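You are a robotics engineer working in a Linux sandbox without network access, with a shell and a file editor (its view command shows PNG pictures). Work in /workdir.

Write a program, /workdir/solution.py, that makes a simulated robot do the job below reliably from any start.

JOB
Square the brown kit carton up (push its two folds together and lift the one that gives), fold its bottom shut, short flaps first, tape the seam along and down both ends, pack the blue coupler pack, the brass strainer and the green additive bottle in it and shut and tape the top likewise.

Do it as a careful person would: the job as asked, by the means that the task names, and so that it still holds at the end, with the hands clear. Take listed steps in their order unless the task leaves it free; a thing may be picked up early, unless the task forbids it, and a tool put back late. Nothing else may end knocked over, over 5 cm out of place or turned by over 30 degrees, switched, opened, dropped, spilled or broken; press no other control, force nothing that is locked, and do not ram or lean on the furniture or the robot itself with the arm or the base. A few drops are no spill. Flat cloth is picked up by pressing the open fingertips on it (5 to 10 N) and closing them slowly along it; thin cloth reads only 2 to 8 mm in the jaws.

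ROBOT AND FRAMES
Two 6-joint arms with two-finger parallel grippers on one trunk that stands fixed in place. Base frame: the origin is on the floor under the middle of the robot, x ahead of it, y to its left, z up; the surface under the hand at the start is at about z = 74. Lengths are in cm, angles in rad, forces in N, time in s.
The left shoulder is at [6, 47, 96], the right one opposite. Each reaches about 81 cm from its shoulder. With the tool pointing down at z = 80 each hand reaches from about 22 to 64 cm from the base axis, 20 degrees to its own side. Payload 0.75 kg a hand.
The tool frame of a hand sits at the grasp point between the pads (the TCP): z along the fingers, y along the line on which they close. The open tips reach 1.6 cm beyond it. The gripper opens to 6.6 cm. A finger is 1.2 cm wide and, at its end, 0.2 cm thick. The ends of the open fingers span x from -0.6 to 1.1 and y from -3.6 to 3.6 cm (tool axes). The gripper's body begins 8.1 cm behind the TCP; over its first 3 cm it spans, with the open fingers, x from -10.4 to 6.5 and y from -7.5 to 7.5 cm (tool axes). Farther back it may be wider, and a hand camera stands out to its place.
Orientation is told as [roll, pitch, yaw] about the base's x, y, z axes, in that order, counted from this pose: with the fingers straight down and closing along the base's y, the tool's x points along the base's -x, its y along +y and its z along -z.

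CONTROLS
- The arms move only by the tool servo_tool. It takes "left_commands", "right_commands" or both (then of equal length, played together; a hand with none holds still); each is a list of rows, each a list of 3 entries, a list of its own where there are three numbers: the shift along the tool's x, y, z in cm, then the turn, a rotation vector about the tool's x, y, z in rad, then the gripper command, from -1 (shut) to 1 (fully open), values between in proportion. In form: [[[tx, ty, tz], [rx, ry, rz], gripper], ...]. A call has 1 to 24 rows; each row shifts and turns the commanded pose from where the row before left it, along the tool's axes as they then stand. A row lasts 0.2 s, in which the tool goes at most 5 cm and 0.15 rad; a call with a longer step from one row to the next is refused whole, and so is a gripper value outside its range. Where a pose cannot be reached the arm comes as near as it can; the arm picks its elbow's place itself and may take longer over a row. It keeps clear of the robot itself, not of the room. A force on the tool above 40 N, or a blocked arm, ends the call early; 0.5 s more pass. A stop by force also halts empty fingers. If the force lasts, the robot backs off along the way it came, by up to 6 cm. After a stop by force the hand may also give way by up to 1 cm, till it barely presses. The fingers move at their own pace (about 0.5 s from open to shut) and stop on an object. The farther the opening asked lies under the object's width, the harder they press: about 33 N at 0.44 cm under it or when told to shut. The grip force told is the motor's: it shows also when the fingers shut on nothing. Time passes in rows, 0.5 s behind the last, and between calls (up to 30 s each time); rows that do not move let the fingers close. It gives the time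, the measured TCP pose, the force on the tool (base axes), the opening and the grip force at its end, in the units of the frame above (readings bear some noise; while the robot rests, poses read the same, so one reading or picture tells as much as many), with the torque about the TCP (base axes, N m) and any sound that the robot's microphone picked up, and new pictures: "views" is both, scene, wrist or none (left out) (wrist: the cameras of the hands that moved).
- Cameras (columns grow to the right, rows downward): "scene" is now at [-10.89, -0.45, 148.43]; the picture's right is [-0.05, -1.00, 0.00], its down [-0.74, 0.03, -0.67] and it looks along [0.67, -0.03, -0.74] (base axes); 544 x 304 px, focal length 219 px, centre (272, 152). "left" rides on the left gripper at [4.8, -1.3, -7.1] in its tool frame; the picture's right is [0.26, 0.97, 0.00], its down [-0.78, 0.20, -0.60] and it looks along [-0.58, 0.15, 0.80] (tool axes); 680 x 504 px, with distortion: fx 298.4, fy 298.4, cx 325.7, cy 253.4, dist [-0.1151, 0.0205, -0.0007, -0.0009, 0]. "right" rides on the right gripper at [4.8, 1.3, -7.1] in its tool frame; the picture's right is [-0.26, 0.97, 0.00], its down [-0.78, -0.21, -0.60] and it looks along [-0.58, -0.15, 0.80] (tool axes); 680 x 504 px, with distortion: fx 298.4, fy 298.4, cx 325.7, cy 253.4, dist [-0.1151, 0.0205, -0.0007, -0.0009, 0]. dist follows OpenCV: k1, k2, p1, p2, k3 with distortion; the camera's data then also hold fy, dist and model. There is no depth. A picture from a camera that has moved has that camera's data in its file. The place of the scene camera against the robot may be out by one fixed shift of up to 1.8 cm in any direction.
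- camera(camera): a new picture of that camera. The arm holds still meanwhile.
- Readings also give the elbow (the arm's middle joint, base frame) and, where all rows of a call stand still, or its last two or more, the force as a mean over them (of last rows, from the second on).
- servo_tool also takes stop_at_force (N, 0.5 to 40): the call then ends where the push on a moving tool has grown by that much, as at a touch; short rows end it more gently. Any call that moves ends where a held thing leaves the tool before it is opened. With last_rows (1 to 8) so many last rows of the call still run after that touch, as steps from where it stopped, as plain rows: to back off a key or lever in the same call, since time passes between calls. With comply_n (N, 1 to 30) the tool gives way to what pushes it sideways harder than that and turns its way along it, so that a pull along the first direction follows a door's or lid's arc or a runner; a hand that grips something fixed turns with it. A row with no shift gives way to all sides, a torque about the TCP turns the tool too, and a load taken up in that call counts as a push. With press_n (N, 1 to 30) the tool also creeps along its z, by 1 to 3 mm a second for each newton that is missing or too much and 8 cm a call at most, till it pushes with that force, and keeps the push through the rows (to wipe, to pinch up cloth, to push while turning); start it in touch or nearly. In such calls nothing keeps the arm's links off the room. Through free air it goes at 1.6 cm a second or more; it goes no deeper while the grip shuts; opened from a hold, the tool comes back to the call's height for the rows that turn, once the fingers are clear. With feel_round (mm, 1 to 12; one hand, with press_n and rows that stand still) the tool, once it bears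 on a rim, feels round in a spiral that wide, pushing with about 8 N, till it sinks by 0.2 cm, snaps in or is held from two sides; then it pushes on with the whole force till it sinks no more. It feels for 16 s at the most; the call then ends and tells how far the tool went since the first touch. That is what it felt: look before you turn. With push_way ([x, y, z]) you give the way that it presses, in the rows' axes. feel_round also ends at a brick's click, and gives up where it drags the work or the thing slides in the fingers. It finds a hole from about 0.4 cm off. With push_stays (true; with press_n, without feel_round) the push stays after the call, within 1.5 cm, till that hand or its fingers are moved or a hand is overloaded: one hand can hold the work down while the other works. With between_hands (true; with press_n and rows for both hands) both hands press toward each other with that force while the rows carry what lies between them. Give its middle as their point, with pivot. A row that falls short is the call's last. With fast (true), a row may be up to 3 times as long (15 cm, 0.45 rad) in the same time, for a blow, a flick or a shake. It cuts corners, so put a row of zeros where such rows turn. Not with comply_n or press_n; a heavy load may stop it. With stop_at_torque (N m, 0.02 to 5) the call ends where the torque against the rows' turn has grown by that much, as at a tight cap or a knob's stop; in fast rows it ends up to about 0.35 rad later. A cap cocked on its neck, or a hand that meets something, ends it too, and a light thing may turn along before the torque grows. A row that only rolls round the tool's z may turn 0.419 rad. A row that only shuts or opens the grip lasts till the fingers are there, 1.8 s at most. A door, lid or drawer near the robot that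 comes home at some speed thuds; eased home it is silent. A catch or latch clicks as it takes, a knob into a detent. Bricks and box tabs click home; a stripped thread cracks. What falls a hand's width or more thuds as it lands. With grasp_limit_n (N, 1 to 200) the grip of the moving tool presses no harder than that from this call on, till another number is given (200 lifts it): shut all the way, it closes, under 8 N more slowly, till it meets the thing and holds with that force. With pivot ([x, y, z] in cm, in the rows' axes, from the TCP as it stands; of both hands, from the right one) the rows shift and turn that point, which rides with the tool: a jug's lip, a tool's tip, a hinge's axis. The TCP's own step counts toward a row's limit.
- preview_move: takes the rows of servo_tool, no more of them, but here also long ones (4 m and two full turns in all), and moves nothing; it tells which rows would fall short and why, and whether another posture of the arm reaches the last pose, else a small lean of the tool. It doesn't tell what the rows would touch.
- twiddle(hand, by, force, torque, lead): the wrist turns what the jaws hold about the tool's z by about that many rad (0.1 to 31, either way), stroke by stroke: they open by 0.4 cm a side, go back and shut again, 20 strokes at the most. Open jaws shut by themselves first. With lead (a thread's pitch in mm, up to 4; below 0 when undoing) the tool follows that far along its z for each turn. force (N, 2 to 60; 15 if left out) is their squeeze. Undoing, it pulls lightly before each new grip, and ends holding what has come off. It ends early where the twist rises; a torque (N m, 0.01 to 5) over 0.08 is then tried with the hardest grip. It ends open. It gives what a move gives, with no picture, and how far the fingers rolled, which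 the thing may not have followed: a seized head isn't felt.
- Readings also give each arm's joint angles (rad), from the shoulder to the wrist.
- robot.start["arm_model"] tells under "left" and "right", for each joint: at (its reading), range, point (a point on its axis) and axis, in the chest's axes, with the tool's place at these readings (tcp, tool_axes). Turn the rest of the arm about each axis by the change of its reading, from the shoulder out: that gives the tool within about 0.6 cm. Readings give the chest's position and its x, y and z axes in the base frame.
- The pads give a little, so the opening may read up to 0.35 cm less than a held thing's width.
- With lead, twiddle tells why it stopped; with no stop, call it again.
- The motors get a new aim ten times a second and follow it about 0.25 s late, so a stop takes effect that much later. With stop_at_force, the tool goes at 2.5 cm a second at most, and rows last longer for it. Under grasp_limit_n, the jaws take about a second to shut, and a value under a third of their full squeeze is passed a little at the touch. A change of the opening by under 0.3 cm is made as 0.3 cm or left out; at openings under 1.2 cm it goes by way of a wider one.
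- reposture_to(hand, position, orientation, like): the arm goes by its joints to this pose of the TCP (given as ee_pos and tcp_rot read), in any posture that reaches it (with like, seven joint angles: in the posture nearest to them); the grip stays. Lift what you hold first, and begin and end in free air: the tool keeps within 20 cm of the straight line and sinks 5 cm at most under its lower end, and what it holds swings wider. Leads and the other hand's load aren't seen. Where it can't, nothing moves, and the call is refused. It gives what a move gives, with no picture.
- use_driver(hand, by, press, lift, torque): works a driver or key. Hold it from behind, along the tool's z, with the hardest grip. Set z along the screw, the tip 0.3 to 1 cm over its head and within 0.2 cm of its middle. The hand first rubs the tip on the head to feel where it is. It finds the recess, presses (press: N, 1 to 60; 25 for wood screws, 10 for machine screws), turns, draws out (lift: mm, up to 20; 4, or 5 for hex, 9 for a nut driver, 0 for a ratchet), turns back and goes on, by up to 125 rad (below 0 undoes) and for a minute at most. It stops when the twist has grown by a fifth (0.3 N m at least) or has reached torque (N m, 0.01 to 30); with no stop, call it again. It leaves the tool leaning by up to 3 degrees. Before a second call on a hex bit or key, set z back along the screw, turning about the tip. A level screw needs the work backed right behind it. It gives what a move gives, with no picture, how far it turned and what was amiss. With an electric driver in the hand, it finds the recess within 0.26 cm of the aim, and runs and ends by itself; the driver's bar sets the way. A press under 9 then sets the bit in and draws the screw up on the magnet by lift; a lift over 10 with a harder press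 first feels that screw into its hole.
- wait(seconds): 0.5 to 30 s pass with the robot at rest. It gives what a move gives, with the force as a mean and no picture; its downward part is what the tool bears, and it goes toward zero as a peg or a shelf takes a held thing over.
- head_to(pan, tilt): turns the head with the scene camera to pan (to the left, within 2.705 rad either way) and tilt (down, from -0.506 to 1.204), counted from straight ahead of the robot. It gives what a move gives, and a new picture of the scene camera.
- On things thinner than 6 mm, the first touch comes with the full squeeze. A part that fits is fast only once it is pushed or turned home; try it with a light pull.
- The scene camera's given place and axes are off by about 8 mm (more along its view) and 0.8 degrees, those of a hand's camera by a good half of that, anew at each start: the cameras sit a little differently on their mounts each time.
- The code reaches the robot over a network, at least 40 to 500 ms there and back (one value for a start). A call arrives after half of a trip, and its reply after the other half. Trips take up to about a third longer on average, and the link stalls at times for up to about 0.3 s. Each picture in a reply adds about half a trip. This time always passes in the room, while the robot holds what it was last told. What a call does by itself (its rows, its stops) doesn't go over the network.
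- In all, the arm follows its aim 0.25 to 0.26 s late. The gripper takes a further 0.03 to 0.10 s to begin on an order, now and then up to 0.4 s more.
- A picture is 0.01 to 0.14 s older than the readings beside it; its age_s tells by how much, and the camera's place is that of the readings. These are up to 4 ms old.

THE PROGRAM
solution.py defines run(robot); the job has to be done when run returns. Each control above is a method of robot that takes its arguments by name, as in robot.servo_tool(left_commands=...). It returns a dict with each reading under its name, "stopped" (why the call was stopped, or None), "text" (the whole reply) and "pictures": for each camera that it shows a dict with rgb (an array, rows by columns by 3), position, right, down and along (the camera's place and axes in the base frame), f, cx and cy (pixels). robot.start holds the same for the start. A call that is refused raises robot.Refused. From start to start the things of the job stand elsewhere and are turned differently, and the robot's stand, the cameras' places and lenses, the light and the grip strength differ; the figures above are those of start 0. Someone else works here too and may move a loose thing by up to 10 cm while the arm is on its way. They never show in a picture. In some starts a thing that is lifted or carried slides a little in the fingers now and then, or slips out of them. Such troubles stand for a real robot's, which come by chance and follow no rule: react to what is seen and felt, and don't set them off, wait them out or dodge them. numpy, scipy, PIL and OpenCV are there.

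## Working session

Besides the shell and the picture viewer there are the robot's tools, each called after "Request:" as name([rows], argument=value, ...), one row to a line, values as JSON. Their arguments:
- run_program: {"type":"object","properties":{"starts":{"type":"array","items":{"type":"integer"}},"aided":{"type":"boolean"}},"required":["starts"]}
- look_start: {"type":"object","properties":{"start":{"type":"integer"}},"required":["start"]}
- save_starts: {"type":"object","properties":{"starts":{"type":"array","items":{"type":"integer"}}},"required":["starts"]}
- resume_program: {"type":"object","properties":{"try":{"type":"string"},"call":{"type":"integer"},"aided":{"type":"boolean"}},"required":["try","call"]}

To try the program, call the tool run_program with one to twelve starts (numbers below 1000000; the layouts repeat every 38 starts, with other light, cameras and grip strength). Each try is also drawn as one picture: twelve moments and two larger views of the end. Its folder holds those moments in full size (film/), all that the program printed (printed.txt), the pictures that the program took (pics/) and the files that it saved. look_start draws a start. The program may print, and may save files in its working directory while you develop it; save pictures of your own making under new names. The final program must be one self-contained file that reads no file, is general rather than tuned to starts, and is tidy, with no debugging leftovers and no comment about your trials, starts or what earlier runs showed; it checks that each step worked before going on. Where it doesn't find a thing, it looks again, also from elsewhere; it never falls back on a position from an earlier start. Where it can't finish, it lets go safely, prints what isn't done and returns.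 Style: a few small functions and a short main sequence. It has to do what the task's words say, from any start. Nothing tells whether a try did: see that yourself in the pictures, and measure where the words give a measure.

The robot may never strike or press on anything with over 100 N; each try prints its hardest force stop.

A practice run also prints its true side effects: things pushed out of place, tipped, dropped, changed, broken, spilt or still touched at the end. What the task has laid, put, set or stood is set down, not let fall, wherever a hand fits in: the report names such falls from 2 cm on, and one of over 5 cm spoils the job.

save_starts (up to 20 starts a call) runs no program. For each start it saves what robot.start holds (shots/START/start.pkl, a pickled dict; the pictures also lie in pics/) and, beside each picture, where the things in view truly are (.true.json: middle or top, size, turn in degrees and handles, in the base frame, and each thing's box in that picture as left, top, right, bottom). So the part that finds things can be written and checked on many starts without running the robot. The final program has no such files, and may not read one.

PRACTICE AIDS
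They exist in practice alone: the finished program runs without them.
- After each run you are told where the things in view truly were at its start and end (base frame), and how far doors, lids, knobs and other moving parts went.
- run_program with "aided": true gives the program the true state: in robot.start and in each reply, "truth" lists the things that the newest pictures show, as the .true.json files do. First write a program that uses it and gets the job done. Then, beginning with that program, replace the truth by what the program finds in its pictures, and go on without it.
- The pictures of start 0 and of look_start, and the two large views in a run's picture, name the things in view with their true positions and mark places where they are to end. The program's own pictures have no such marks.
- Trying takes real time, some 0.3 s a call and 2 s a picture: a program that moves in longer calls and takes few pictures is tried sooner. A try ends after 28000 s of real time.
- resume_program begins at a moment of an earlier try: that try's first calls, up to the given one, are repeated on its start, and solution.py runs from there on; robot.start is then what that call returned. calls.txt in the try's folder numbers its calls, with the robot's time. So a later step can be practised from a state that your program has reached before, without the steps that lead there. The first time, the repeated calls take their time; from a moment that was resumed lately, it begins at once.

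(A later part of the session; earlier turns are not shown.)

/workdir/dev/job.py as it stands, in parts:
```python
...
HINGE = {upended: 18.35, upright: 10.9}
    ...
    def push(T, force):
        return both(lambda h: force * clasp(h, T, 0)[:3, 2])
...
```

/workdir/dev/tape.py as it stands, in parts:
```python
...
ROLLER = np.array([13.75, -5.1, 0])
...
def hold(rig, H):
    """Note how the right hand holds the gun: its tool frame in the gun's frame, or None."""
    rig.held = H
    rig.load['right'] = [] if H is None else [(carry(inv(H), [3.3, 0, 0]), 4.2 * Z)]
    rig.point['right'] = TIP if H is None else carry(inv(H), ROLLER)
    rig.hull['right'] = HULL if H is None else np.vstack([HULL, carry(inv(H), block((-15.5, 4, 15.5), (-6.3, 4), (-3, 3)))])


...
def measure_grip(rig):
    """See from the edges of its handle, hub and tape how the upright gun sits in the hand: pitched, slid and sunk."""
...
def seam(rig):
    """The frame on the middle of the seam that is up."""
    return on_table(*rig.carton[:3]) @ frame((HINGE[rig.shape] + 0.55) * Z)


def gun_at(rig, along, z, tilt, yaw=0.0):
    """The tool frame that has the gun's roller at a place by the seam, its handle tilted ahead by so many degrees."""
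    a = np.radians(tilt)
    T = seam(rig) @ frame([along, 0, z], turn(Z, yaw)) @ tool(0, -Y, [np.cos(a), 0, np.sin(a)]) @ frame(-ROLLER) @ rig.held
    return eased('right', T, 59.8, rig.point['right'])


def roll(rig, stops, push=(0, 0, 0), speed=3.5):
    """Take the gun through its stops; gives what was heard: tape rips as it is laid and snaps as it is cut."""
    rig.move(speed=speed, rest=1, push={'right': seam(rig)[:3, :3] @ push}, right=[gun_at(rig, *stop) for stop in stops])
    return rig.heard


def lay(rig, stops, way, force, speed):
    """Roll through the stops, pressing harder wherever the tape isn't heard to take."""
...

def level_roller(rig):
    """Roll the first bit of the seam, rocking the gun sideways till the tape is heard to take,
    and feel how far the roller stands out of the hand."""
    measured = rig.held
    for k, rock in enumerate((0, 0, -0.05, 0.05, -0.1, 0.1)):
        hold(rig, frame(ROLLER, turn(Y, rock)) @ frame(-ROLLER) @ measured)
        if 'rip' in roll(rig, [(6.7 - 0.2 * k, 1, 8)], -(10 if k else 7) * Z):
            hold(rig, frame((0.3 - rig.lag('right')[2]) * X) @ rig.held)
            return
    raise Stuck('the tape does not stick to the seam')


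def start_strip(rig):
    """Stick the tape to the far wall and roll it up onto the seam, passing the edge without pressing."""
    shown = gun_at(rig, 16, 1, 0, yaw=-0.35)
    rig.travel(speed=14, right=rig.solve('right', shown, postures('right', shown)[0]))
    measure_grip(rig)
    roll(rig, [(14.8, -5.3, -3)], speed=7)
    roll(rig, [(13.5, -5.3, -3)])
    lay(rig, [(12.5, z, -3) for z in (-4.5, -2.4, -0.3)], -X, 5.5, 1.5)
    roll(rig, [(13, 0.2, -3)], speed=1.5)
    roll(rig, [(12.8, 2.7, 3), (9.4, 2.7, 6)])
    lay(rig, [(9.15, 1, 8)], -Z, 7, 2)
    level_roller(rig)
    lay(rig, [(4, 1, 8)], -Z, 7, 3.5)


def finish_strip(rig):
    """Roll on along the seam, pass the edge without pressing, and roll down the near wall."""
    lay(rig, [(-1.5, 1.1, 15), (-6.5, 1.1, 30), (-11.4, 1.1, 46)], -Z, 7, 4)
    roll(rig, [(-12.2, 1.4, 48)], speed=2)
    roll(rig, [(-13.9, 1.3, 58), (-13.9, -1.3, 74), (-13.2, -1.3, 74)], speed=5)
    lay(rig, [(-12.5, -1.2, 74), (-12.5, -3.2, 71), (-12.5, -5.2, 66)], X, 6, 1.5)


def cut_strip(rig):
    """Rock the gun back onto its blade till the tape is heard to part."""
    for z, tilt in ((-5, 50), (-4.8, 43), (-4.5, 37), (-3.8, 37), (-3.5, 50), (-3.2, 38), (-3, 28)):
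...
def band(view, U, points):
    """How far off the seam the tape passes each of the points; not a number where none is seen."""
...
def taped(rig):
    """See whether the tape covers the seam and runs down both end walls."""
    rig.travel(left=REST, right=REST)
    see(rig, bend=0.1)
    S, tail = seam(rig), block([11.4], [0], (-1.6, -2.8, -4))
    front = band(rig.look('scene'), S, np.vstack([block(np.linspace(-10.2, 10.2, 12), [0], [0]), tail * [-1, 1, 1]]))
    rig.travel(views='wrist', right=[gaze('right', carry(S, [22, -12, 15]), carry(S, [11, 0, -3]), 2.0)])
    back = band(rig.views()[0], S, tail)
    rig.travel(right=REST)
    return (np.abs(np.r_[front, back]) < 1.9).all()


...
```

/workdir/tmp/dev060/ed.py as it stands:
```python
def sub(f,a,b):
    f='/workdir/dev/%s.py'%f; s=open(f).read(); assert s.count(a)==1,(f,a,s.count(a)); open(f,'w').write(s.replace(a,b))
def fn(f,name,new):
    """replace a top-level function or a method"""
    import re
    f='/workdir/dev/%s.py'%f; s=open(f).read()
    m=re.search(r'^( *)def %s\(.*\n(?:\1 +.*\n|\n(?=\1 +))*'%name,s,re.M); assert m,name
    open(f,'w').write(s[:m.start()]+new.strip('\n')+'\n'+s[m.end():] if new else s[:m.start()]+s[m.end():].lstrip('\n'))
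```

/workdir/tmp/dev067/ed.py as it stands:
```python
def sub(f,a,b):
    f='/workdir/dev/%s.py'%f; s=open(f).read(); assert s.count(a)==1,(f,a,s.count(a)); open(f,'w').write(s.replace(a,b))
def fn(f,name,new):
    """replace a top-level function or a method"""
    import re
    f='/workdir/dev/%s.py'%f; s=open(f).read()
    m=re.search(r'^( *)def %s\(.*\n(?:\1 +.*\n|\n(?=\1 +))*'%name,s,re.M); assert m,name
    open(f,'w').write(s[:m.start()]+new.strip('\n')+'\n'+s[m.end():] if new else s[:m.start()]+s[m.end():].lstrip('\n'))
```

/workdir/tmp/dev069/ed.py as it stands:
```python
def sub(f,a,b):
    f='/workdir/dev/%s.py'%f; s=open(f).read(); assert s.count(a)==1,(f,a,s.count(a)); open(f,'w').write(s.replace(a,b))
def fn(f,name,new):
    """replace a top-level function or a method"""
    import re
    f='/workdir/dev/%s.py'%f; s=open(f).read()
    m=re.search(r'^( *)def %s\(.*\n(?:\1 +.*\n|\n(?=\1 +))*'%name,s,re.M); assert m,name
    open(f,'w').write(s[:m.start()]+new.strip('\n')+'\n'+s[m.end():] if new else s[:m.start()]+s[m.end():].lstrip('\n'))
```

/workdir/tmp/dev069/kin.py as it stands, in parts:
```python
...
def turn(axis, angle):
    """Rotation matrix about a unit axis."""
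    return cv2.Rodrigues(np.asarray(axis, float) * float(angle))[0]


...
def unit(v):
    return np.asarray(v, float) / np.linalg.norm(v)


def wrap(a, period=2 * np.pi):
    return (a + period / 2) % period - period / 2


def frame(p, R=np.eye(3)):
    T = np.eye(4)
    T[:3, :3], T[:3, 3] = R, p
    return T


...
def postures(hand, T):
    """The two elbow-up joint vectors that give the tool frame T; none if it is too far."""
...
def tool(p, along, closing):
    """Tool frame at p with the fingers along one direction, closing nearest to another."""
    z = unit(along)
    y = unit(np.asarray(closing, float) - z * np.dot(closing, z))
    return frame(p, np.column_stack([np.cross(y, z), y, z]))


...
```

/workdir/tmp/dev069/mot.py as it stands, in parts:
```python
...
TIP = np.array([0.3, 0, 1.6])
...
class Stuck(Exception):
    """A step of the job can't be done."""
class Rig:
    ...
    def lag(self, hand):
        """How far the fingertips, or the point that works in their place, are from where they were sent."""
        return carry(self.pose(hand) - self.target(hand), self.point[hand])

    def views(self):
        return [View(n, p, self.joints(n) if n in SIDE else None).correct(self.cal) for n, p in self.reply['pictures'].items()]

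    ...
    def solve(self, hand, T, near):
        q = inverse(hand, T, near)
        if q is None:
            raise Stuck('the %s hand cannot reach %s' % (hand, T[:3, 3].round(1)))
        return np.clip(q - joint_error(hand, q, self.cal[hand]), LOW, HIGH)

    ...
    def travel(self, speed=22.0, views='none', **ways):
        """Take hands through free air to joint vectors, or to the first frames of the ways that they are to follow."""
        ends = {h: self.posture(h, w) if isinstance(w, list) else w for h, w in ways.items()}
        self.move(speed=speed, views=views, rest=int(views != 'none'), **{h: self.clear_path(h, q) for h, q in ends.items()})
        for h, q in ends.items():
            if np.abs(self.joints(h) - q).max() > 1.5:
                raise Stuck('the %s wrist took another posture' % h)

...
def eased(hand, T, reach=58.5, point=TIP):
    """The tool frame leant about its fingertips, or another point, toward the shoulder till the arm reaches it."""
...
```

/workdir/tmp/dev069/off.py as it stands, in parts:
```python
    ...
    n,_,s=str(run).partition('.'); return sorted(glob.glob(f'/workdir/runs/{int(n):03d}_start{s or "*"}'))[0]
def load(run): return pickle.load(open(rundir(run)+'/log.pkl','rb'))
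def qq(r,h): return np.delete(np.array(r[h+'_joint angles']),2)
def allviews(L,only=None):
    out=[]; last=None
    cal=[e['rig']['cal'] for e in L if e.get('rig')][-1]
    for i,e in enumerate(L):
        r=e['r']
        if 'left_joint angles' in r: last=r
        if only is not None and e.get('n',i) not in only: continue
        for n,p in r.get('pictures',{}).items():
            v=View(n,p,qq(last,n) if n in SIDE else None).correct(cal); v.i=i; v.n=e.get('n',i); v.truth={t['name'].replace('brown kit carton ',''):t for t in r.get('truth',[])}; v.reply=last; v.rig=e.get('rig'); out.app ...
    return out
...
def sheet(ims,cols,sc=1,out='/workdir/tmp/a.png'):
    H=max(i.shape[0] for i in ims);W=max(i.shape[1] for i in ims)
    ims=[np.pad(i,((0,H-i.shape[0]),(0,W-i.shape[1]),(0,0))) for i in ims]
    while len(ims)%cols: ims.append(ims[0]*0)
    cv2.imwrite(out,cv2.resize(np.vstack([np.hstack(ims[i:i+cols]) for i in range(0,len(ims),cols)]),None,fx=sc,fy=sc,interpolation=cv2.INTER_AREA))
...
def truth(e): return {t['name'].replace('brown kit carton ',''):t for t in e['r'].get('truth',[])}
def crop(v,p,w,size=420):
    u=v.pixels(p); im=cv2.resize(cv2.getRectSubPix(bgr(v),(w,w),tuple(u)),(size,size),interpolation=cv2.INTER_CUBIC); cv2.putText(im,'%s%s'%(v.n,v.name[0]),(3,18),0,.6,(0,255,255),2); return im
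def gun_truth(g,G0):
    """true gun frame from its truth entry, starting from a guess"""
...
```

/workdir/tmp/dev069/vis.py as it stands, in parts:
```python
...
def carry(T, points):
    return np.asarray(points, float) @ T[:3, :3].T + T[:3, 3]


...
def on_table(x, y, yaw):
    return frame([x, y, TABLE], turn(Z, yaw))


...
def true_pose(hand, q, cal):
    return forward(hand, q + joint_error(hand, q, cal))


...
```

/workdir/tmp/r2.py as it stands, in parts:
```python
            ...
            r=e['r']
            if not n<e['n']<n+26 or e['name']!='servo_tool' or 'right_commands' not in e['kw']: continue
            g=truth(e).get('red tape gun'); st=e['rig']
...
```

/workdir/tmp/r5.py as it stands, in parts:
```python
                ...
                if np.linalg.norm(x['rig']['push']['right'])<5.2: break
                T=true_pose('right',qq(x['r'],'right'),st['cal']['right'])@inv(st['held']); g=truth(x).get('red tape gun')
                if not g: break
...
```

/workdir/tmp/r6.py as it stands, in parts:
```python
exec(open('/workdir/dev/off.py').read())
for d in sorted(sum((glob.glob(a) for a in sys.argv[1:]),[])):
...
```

View /workdir/tmp/a.png

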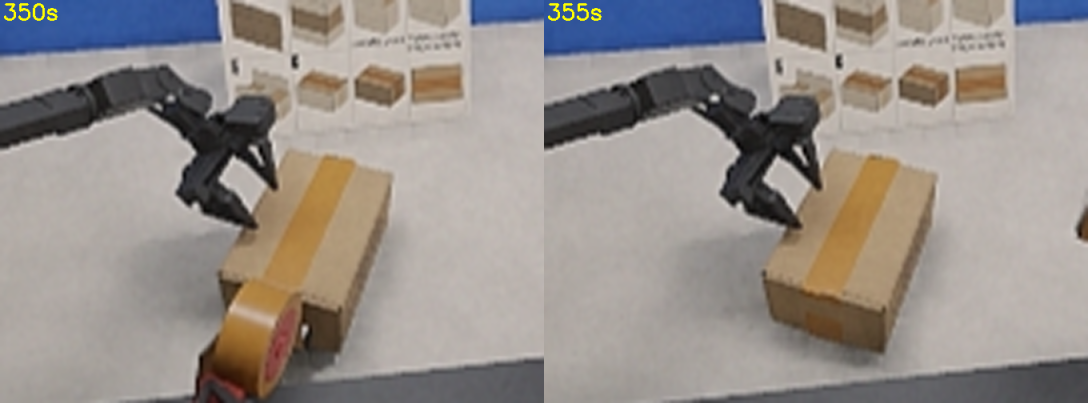

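```bash
cd /workdir; cat > tmp/r7.py <<'E'
exec(open('/workdir/dev/off.py').read())
for d in sorted(sum((glob.glob(a) for a in sys.argv[1:]),[])):
    L=pickle.load(open(d+'/log.pkl','rb')); o=[]; last=None; pz=None
    for e in L[1:]:
        st=e['rig']; r=e['r']; t=truth(e)
        if st['held'] is None or 'right_commands' not in e['kw'] or np.linalg.norm(st['push']['right'])<5.2 or 'red tape gun' not in t: continue
        B=on_table(*st['carton'][:3]); i=t.get('inside'); c=t.get('brown kit carton')
        if not c: continue
        yaw=st['carton'][2]+wrap(np.radians(c['yaw'])-st['carton'][2],np.pi); U=on_table(0,0,yaw); cc=np.array(c['centre']); side=np.sign(carry(inv(B),cc)[1])
        U[:2,3]=(cc-side*7.68*U[:3,1])[:2]; U[2,3]+=HINGE[globals()[st['shape']]]+.55
        T=true_pose('right',qq(r,'right'),st['cal']['right']); G=gun_truth(t['red tape gun'],T@inv(st['held'])); G[0,3]-=.5; A=inv(U)@G
        p=carry(A,[14.15,-5.05,0]); k=tuple((U[:3,:3].T@unit(st['push']['right'])).round().astype(int))
        if k!=last: o.append('\n%s %s cy%.1f'%(d[6:].replace('_start','.'),st['shape'][2],(inv(U)@B)[1,3]) if k==(-1,0,0) or last is None else '|'); pz=None
        if pz is None or np.linalg.norm(p-pz)>1.5 or 'heard' in r: o.append('%.1f'%p[1]+('' if 'rip' in r.get('heard','') else '!')+('(w%.0f)'%np.degrees(np.arcsin(A[0,2])) if k[0] else ''))
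        last=k; pz=p
    print(*o,end='')
E
python3 tmp/r7.py 'runs/068_start4[13]' 'runs/069*' 'runs/07[01]*'
```

```text
68.41 e cy-0.2 0.6(w-3) 0.3(w2) 0.6(w-0) | 0.4! 0.0 0.1 0.0 -0.6 -0.8 | -0.7(w4) -0.7(w3) 
68.41 r cy-0.1 0.5(w-2) 0.4(w1) 0.3(w4) | 0.9 0.9 0.9 0.3 -0.2 -0.2 | -0.1(w3) -0.3(w3)
68.43 e cy-0.6 0.6(w-3) 0.4(w-1) 0.7(w-3) | 0.5 0.5 0.8 0.6 0.6 0.4 | 0.4(w-1) -0.0(w-3) 
68.43 r cy-0.6 0.0(w1) 0.5(w-1) 0.4(w1) | 1.1 1.1 1.0 1.2 1.0 0.9 | 1.0(w2) 1.4(w2)
69.55 e cy-0.0 0.1!(w-2) 0.4(w-0) 0.4(w-0) | 0.5 0.2 -0.1 -0.2 -0.4 -0.2 | -0.5(w-3) -0.4(w-3) 
69.55 r cy-0.1 -0.2(w1) 0.0(w-2) 0.1(w-2) | 0.1 -0.2 -0.2 -0.3 -0.3 -0.4 | -0.3(w-1) -0.4(w-0)
69.60 e cy-0.1 -0.1(w-4) 0.0(w-1) 0.5(w-5) | -0.1 -0.1 -0.2 -0.1 -0.0 -0.3 | -0.6(w-1) -0.6(w-2) 
69.60 r cy0.0 -1.3!(w-2) -1.6(w4) -0.9(w-1) | -1.2 -1.5! -1.6! -1.7! -2.4! -2.5! | -3.1!(w-10) -4.9!(w-18) 
69.60 r cy-0.0 -0.6(w-3) -0.2(w-1) -0.2(w-1) | -0.7 -0.5 -0.4 -0.9 -0.9 -1.0 | -1.1(w-2) -1.0(w-2)
69.63 e cy-0.1 0.2(w-0) 0.4(w-1) 0.6(w-0) | 0.3 0.3 0.4 0.2 0.4 0.3 | -0.4(w-3) -0.5(w-2) 
69.63 r cy-0.2 0.2(w-2) 0.1(w1) 0.3(w-0) | 0.2 -0.2 -0.2 -0.3 -0.2 -0.1 | -0.2(w-0) -0.1(w-0)
69.73 e cy0.1 -0.2(w-2) 0.1(w1) 0.4(w-1) | -0.1! -0.0 0.0 -0.2 -0.1 -0.4 | -0.5(w-1) -0.9!(w-3) -0.9(w-3) 
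69.73 r cy0.1 0.2(w0) 0.2(w1) 0.2(w1) | -0.0 0.2 0.1 0.2 0.1 -0.4 | -0.4(w0) -0.2(w0)
70.39 e cy-0.6 0.3(w-3) 0.4(w-3) 0.2(w1) | -0.1 -0.3 -0.3 -0.6 -1.1 -1.1 | -1.4(w-1) -1.8!(w-2) 
70.39 r cy-0.6 -0.3(w2) 0.1(w-2) 0.1(w-2) | -0.3 -0.4 -0.8 -1.0 -1.1 -1.4 | -1.7!(w-0) -1.7!(w-2) 
70.39 r cy-0.7 -0.2(w1) -0.2(w1) -0.2(w2) | -0.2 -0.4 -0.4 -1.0 -1.2 -1.3 | -1.5!(w-0) -1.6!(w-2) 
70.39 r cy-0.6 0.0(w-0) -0.4(w4) -0.2(w1) | -0.1 -0.5 -0.6 -1.2 -1.2 -1.4 | -1.6!(w-0) -1.6!(w-2) 
70.39 r cy-0.6 -0.7(w1) -0.4(w-1) -0.7(w3) | -0.8 -0.9 -1.0 -1.2 -1.2 -1.5 | -1.7!(w-0) -1.8!(w-1)
70.42 e cy0.4 0.2!(w-3) 0.4(w2) 0.4(w2) | 0.2 0.1 0.2 0.1 0.0 -0.2 | -0.9!(w-3) -1.2(w-6) -1.8!(w-10) 
70.42 r cy0.3 -0.1!(w-1) -0.1(w-0) -0.1!(w1) -0.1(w1) 0.2(w-1) | -0.2 -0.2 -0.2 -0.1 -0.4 -0.2 | -0.6!(w-1) -1.6(w-7) -2.1!(w-10)
70.47 e cy-0.7 0.0(w-2) 0.3(w-3) 0.7(w-5) | 0.7 0.6 0.7 0.7 0.3 0.1 | -0.4(w-3) -0.4(w-3) 
70.47 r cy-0.6 0.1(w-2) -0.3(w1) -0.2(w2) | -0.1 -0.2 -0.3 -0.4 -0.6 -0.6 | -0.8(w0) -0.9(w-2)
70.49 e cy-0.3 -0.3(w-1) -0.3(w2) 0.5(w-3) | -0.1 -0.5 -0.5 -0.4 -0.6 -0.8 | -0.9(w-1) -1.0(w-1) 
70.49 r cy-0.4 0.3(w-1) 0.6(w-2) -0.1(w4) | 0.1 0.0 0.0 -0.4 -0.2 -0.4 | -0.6(w1) -0.4(w2)
70.50 e cy0.2 -0.4(w-2) -0.0!(w-3) -0.0(w-2) 0.3(w-4) | -0.4! -0.4 -0.4 -0.4 -0.5 -0.4 | -0.6(w-2) -0.6(w-1) 
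70.50 r cy0.1 0.1(w-1) -0.0(w-1) -0.4(w2) | -0.2 -0.3 -0.3 -0.4 -0.3 -0.5 | -0.6(w-0) -0.5(w-0)
70.54 e cy-0.6 -0.1!(w-2) 0.2(w0) 0.2(w0) | -0.7 
70.54 e cy-0.5 0.5!(w-6) 0.3(w-2) 0.2(w-1) | 0.3 -0.1 0.0 0.0 0.1 0.1 | 0.0(w-3) 0.1!(w-3) 
70.54 e cy-0.7 -0.4!(w-1) 0.6(w-5) 0.5(w-3) | 0.2 -0.3 -0.3 -0.0 -0.2 -0.2 | -0.3(w-3) -0.5(w-3)
71.39 r cy-0.6 -1.0 -1.1 -1.4 | -1.5(w-0) -1.5!(w-1) -1.9!(w-1)
```

```bash
cd /workdir && python3 - <<'E'
exec(open('dev/ed.py').read())
fn('tape','level_roller','')
fn('tape','gun_at','''def gun_at(rig, along, z, tilt, yaw=0.0):
    """The tool frame that has the gun's roller at a place by the seam, its handle tilted ahead by so many degrees."""
    a, sag = np.radians(tilt), 0.013 * tilt - 0.15
    G = seam(rig) @ frame([along, sag, z], turn(Z, yaw)) @ tool(0, -Y, [np.cos(a), 0, np.sin(a)]) @ frame(-ROLLER)
    return eased('right', G @ rig.held, 59.8, rig.point['right'])
''')
fn('tape','lay','''def lay(rig, start, end, push, speed):
    """Roll from one stop to the next under a push. Till the tape is heard to take,
    go over that stretch again, pressing harder and a little to either side."""
    def stroke(push):
        roll(rig, [start], push, speed)
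        heard = roll(rig, [end], push, speed)
        if np.linalg.norm(np.cross(rig.lag('right'), seam(rig)[:3, :3] @ unit(push))) > 2:
            raise Stuck('the roller is caught')
        return 'rip' in heard
    if stroke(push):
        return True
    grip, off = rig.held, -0.8 * unit(push)[[0, 2, 1]]
    for shift in (-0.9, 0.9, -1.8, 1.8, 0):
        roll(rig, [end + off])
        hold(rig, frame(shift * Z) @ grip)
        roll(rig, [start + off])
        if stroke(1.35 * push):
            return True
    return False
''')
fn('tape','start_strip','''def start_strip(rig):
    """Stick the tape to the far wall and roll it up onto the seam, passing the edge without pressing.
    The seam then tells how far the roller stands out of the hand."""
    shown = gun_at(rig, 16, 1, 0, yaw=-0.35)
    rig.travel(speed=14, right=rig.solve('right', shown, postures('right', shown)[0]))
    measure_grip(rig)
    roll(rig, [(14.8, -5.3, -3)], speed=7)
    roll(rig, [(13.5, -5.3, -3)])
    if not all(lay(rig, (12.5, a, -3), (12.5, b, -3), -8 * X, 1.5) for a, b in ((-4.6, -2.5), (-2.5, -0.3))):
        raise Stuck('the tape does not stick to the end wall')
    roll(rig, [(13, 0.2, -3)], speed=1.5)
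    roll(rig, [(12.8, 2.7, 3), (9.4, 2.7, 6)])
    if not lay(rig, (9.15, 1, 8), (6.5, 1, 8), -7 * Z, 2.5):
        raise Stuck('the tape does not stick to the seam')
    hold(rig, frame((0.3 - rig.lag('right')[2]) * X) @ rig.held)
    lay(rig, (6.5, 1, 8), (4, 1, 8), -7 * Z, 3)
''')
fn('tape','finish_strip','''def finish_strip(rig):
    """Roll on along the seam, pass the edge without pressing, and roll down the near wall."""
    stops = [(4, 1, 8), (-1.5, 1.1, 15), (-6.5, 1.1, 30), (-11.4, 1.1, 46)]
    for start, end in zip(stops, stops[1:]):
        lay(rig, start, end, -7 * Z, 4)
    roll(rig, [(-12.2, 1.4, 48)], speed=2)
    roll(rig, [(-13.9, 1.3, 56), (-13.9, -1.3, 68), (-13.2, -1.3, 68)], speed=4)
    roll(rig, [(-12.5, -1.2, 68)], 6 * X, 1.5)
    lay(rig, (-12.5, -2.3, 67), (-12.5, -5.1, 64), 6 * X, 1.5)
''')
sub('tape','(-1.6, -2.8, -4)','(-1.5, -3, -4.7)')
sub('tape','back = band(rig.views()[0], S, tail)','back = band(rig.views()[0], S, tail * [1, 1, 0.9])')
E
python3 - <<'E'
exec(open('/workdir/dev/off.py').read())
L=load('70.54')
for e in L[1:]:
    t=truth(e).get('green additive bottle')
    if t and (25<e['n']<60 and e['n']%4==0 or 428<e['n']<441 or e['n'] in(459,460,480,481)) and 'left_joint angles' in e['r']:
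        T=true_pose('left',qq(e['r'],'left'),e['rig']['cal']['left']); K=e['rig']['kit']['green additive bottle']
        print(e['n'],t['centre'],t['yaw'],t['tilt'],'bel',K[:3,3].round(1),K[2,:3].round(),'tip',carry(T,TIP).round(1),T[:3,1].round(1),e['r']['left_grip_width'])
V=[v for v in allviews(L,list(range(40,50))+list(range(430,461))) if v.name=='left' and 'green additive bottle' in v.truth]
sheet([crop(v,v.truth['green additive bottle']['centre'],300) for v in V][:8],4,.7)
E
```

```text
28 [57.0, 24.4, 77.9] -177.0 0 bel [57.5 23.8 77.9] [-0. -0.  1.] tip [56.5 23.5 81.2] [ 0. -1.  0.] 6.61
32 [56.4, 33.0, 75.6] -166.0 90 bel [57.5 23.8 77.9] [-0. -0.  1.] tip [57.4 34.3 80.3] [ 0. -1.  0.] 0.49
36 [56.4, 33.0, 75.6] -166.0 90 bel [57.5 23.8 77.9] [-0. -0.  1.] tip [57.4 34.4 80.3] [ 0. -1. -0.] 0.0
40 [56.4, 33.0, 75.6] -166.0 90 bel [57.5 23.8 77.9] [-0. -0.  1.] tip [53.8 34.4 86.2] [ 0. -1. -0.] 6.61
48 [56.4, 33.0, 75.6] -166.0 90 bel [57.1 32.9 75.6] [-0.  1.  0.] tip [56.9 33.4 78.2] [1.  0.2 0. ] 6.61
52 [56.3, 37.0, 77.9] -178.0 90 bel [57.1 32.9 75.6] [-0.  1.  0.] tip [57.  37.5 77.1] [ 1.  0. -0.] 4.87
56 [56.5, 37.0, 78.2] -178.0 90 bel [57.1 32.9 75.6] [-0.  1.  0.] tip [57.1 37.5 77.3] [ 1. -0. -0.] 4.87
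429 [56.4, 36.6, 75.6] -178.0 90 bel [57.8 34.6 75.6] [0. 1. 0.] tip [ 43.8   8.3 101. ] [ 0.3 -0.9  0.2] 6.58
430 [56.4, 36.6, 75.6] -178.0 90 bel [57.8 34.6 75.6] [0. 1. 0.] tip [36.8 -2.5 97.6] [-0.4 -0.9 -0. ] 6.58
431 [56.4, 36.6, 75.6] -178.0 90 bel [57.8 34.6 75.6] [0. 1. 0.] tip [55.9 34.5 84.4] [ 1.  -0.1  0.2] 6.58
432 [56.4, 36.6, 75.6] -178.0 90 bel [56.6 36.2 77.9] [ 0. -0.  1.] tip [56.4 34.9 86.8] [ 1.  -0.1  0. ] 6.58
433 [56.4, 36.6, 75.6] -178.0 90 bel [56.9 35.9 77.9] [0. 0. 1.] tip [56.9 35.5 81.3] [ 1.  -0.1  0. ] 6.58
434 [56.4, 36.6, 75.6] -178.0 90 bel [56.9 35.9 77.9] [0. 0. 1.] tip [56.8 35.5 80.9] [ 1.  -0.1 -0. ] 6.58
435 [56.4, 36.6, 75.6] -178.0 90 bel [56.9 35.9 77.9] [0. 0. 1.] tip [56.9 35.5 80.9] [ 1.  -0.1  0. ] 6.58
436 [56.4, 36.6, 75.6] -178.0 90 bel [56.9 35.9 77.9] [0. 0. 1.] tip [56.9 35.9 77.7] [ 1.  -0.1 -0. ] 6.58
437 [56.4, 36.6, 75.6] -178.0 90 bel [56.9 35.9 77.9] [0. 0. 1.] tip [56.9 36.  77.3] [ 1.  -0.1 -0. ] 0.0
438 [56.4, 36.6, 75.6] -178.0 90 bel [56.9 35.9 77.9] [0. 0. 1.] tip [56.9 36.1 77.2] [ 1.  -0.1 -0. ] 6.58
439 [56.4, 36.6, 75.6] -178.0 90 bel [56.9 35.9 77.9] [0. 0. 1.] tip [56.8 36.1 77.2] [ 1.  -0.1 -0. ] 6.58
440 [56.4, 36.6, 75.6] -178.0 90 bel [56.9 35.9 77.9] [0. 0. 1.] tip [56.8 36.1 77.2] [ 1.  -0.1 -0. ] 6.58
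459 [56.4, 36.6, 75.6] -178.0 90 bel [56.8 35.9 77.9] [0. 0. 1.] tip [56.8 36.3 77.4] [ 1.  -0.2 -0. ] 0.0
460 [56.4, 36.6, 75.6] -178.0 90 bel [56.8 35.9 77.9] [0. 0. 1.] tip [56.8 36.3 77.4] [ 1.  -0.2 -0. ] 6.58
480 [56.4, 36.6, 75.6] -178.0 90 bel [56.9 36.  77.9] [-0. -0.  1.] tip [56.7 36.4 77.3] [ 1.  -0.2 -0. ] 0.0
481 [56.4, 36.6, 75.6] -178.0 90 bel [56.9 36.  77.9] [-0. -0.  1.] tip [56.7 36.4 77.3] [ 1.  -0.2 -0. ] 6.61
```

View /workdir/tmp/a.png

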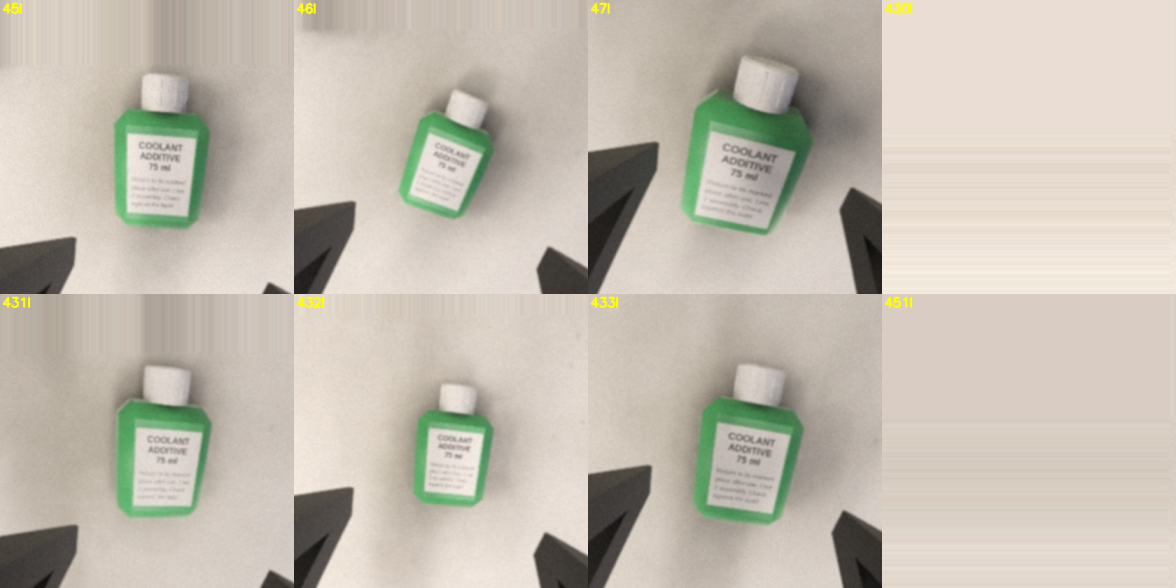

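```bash
cd /workdir && ls && wc -l dev/{kin,vis,mot,fit,box,cal,pick,job,tape}.py
```

```text
__pycache__
dev
final
mk
old
pics
runs
shots
solution.py
start0
tmp
  107 dev/kin.py
  190 dev/vis.py
  232 dev/mot.py
  103 dev/fit.py
   53 dev/box.py
   92 dev/cal.py
  180 dev/pick.py
  344 dev/job.py
  296 dev/tape.py
 1597 total
```

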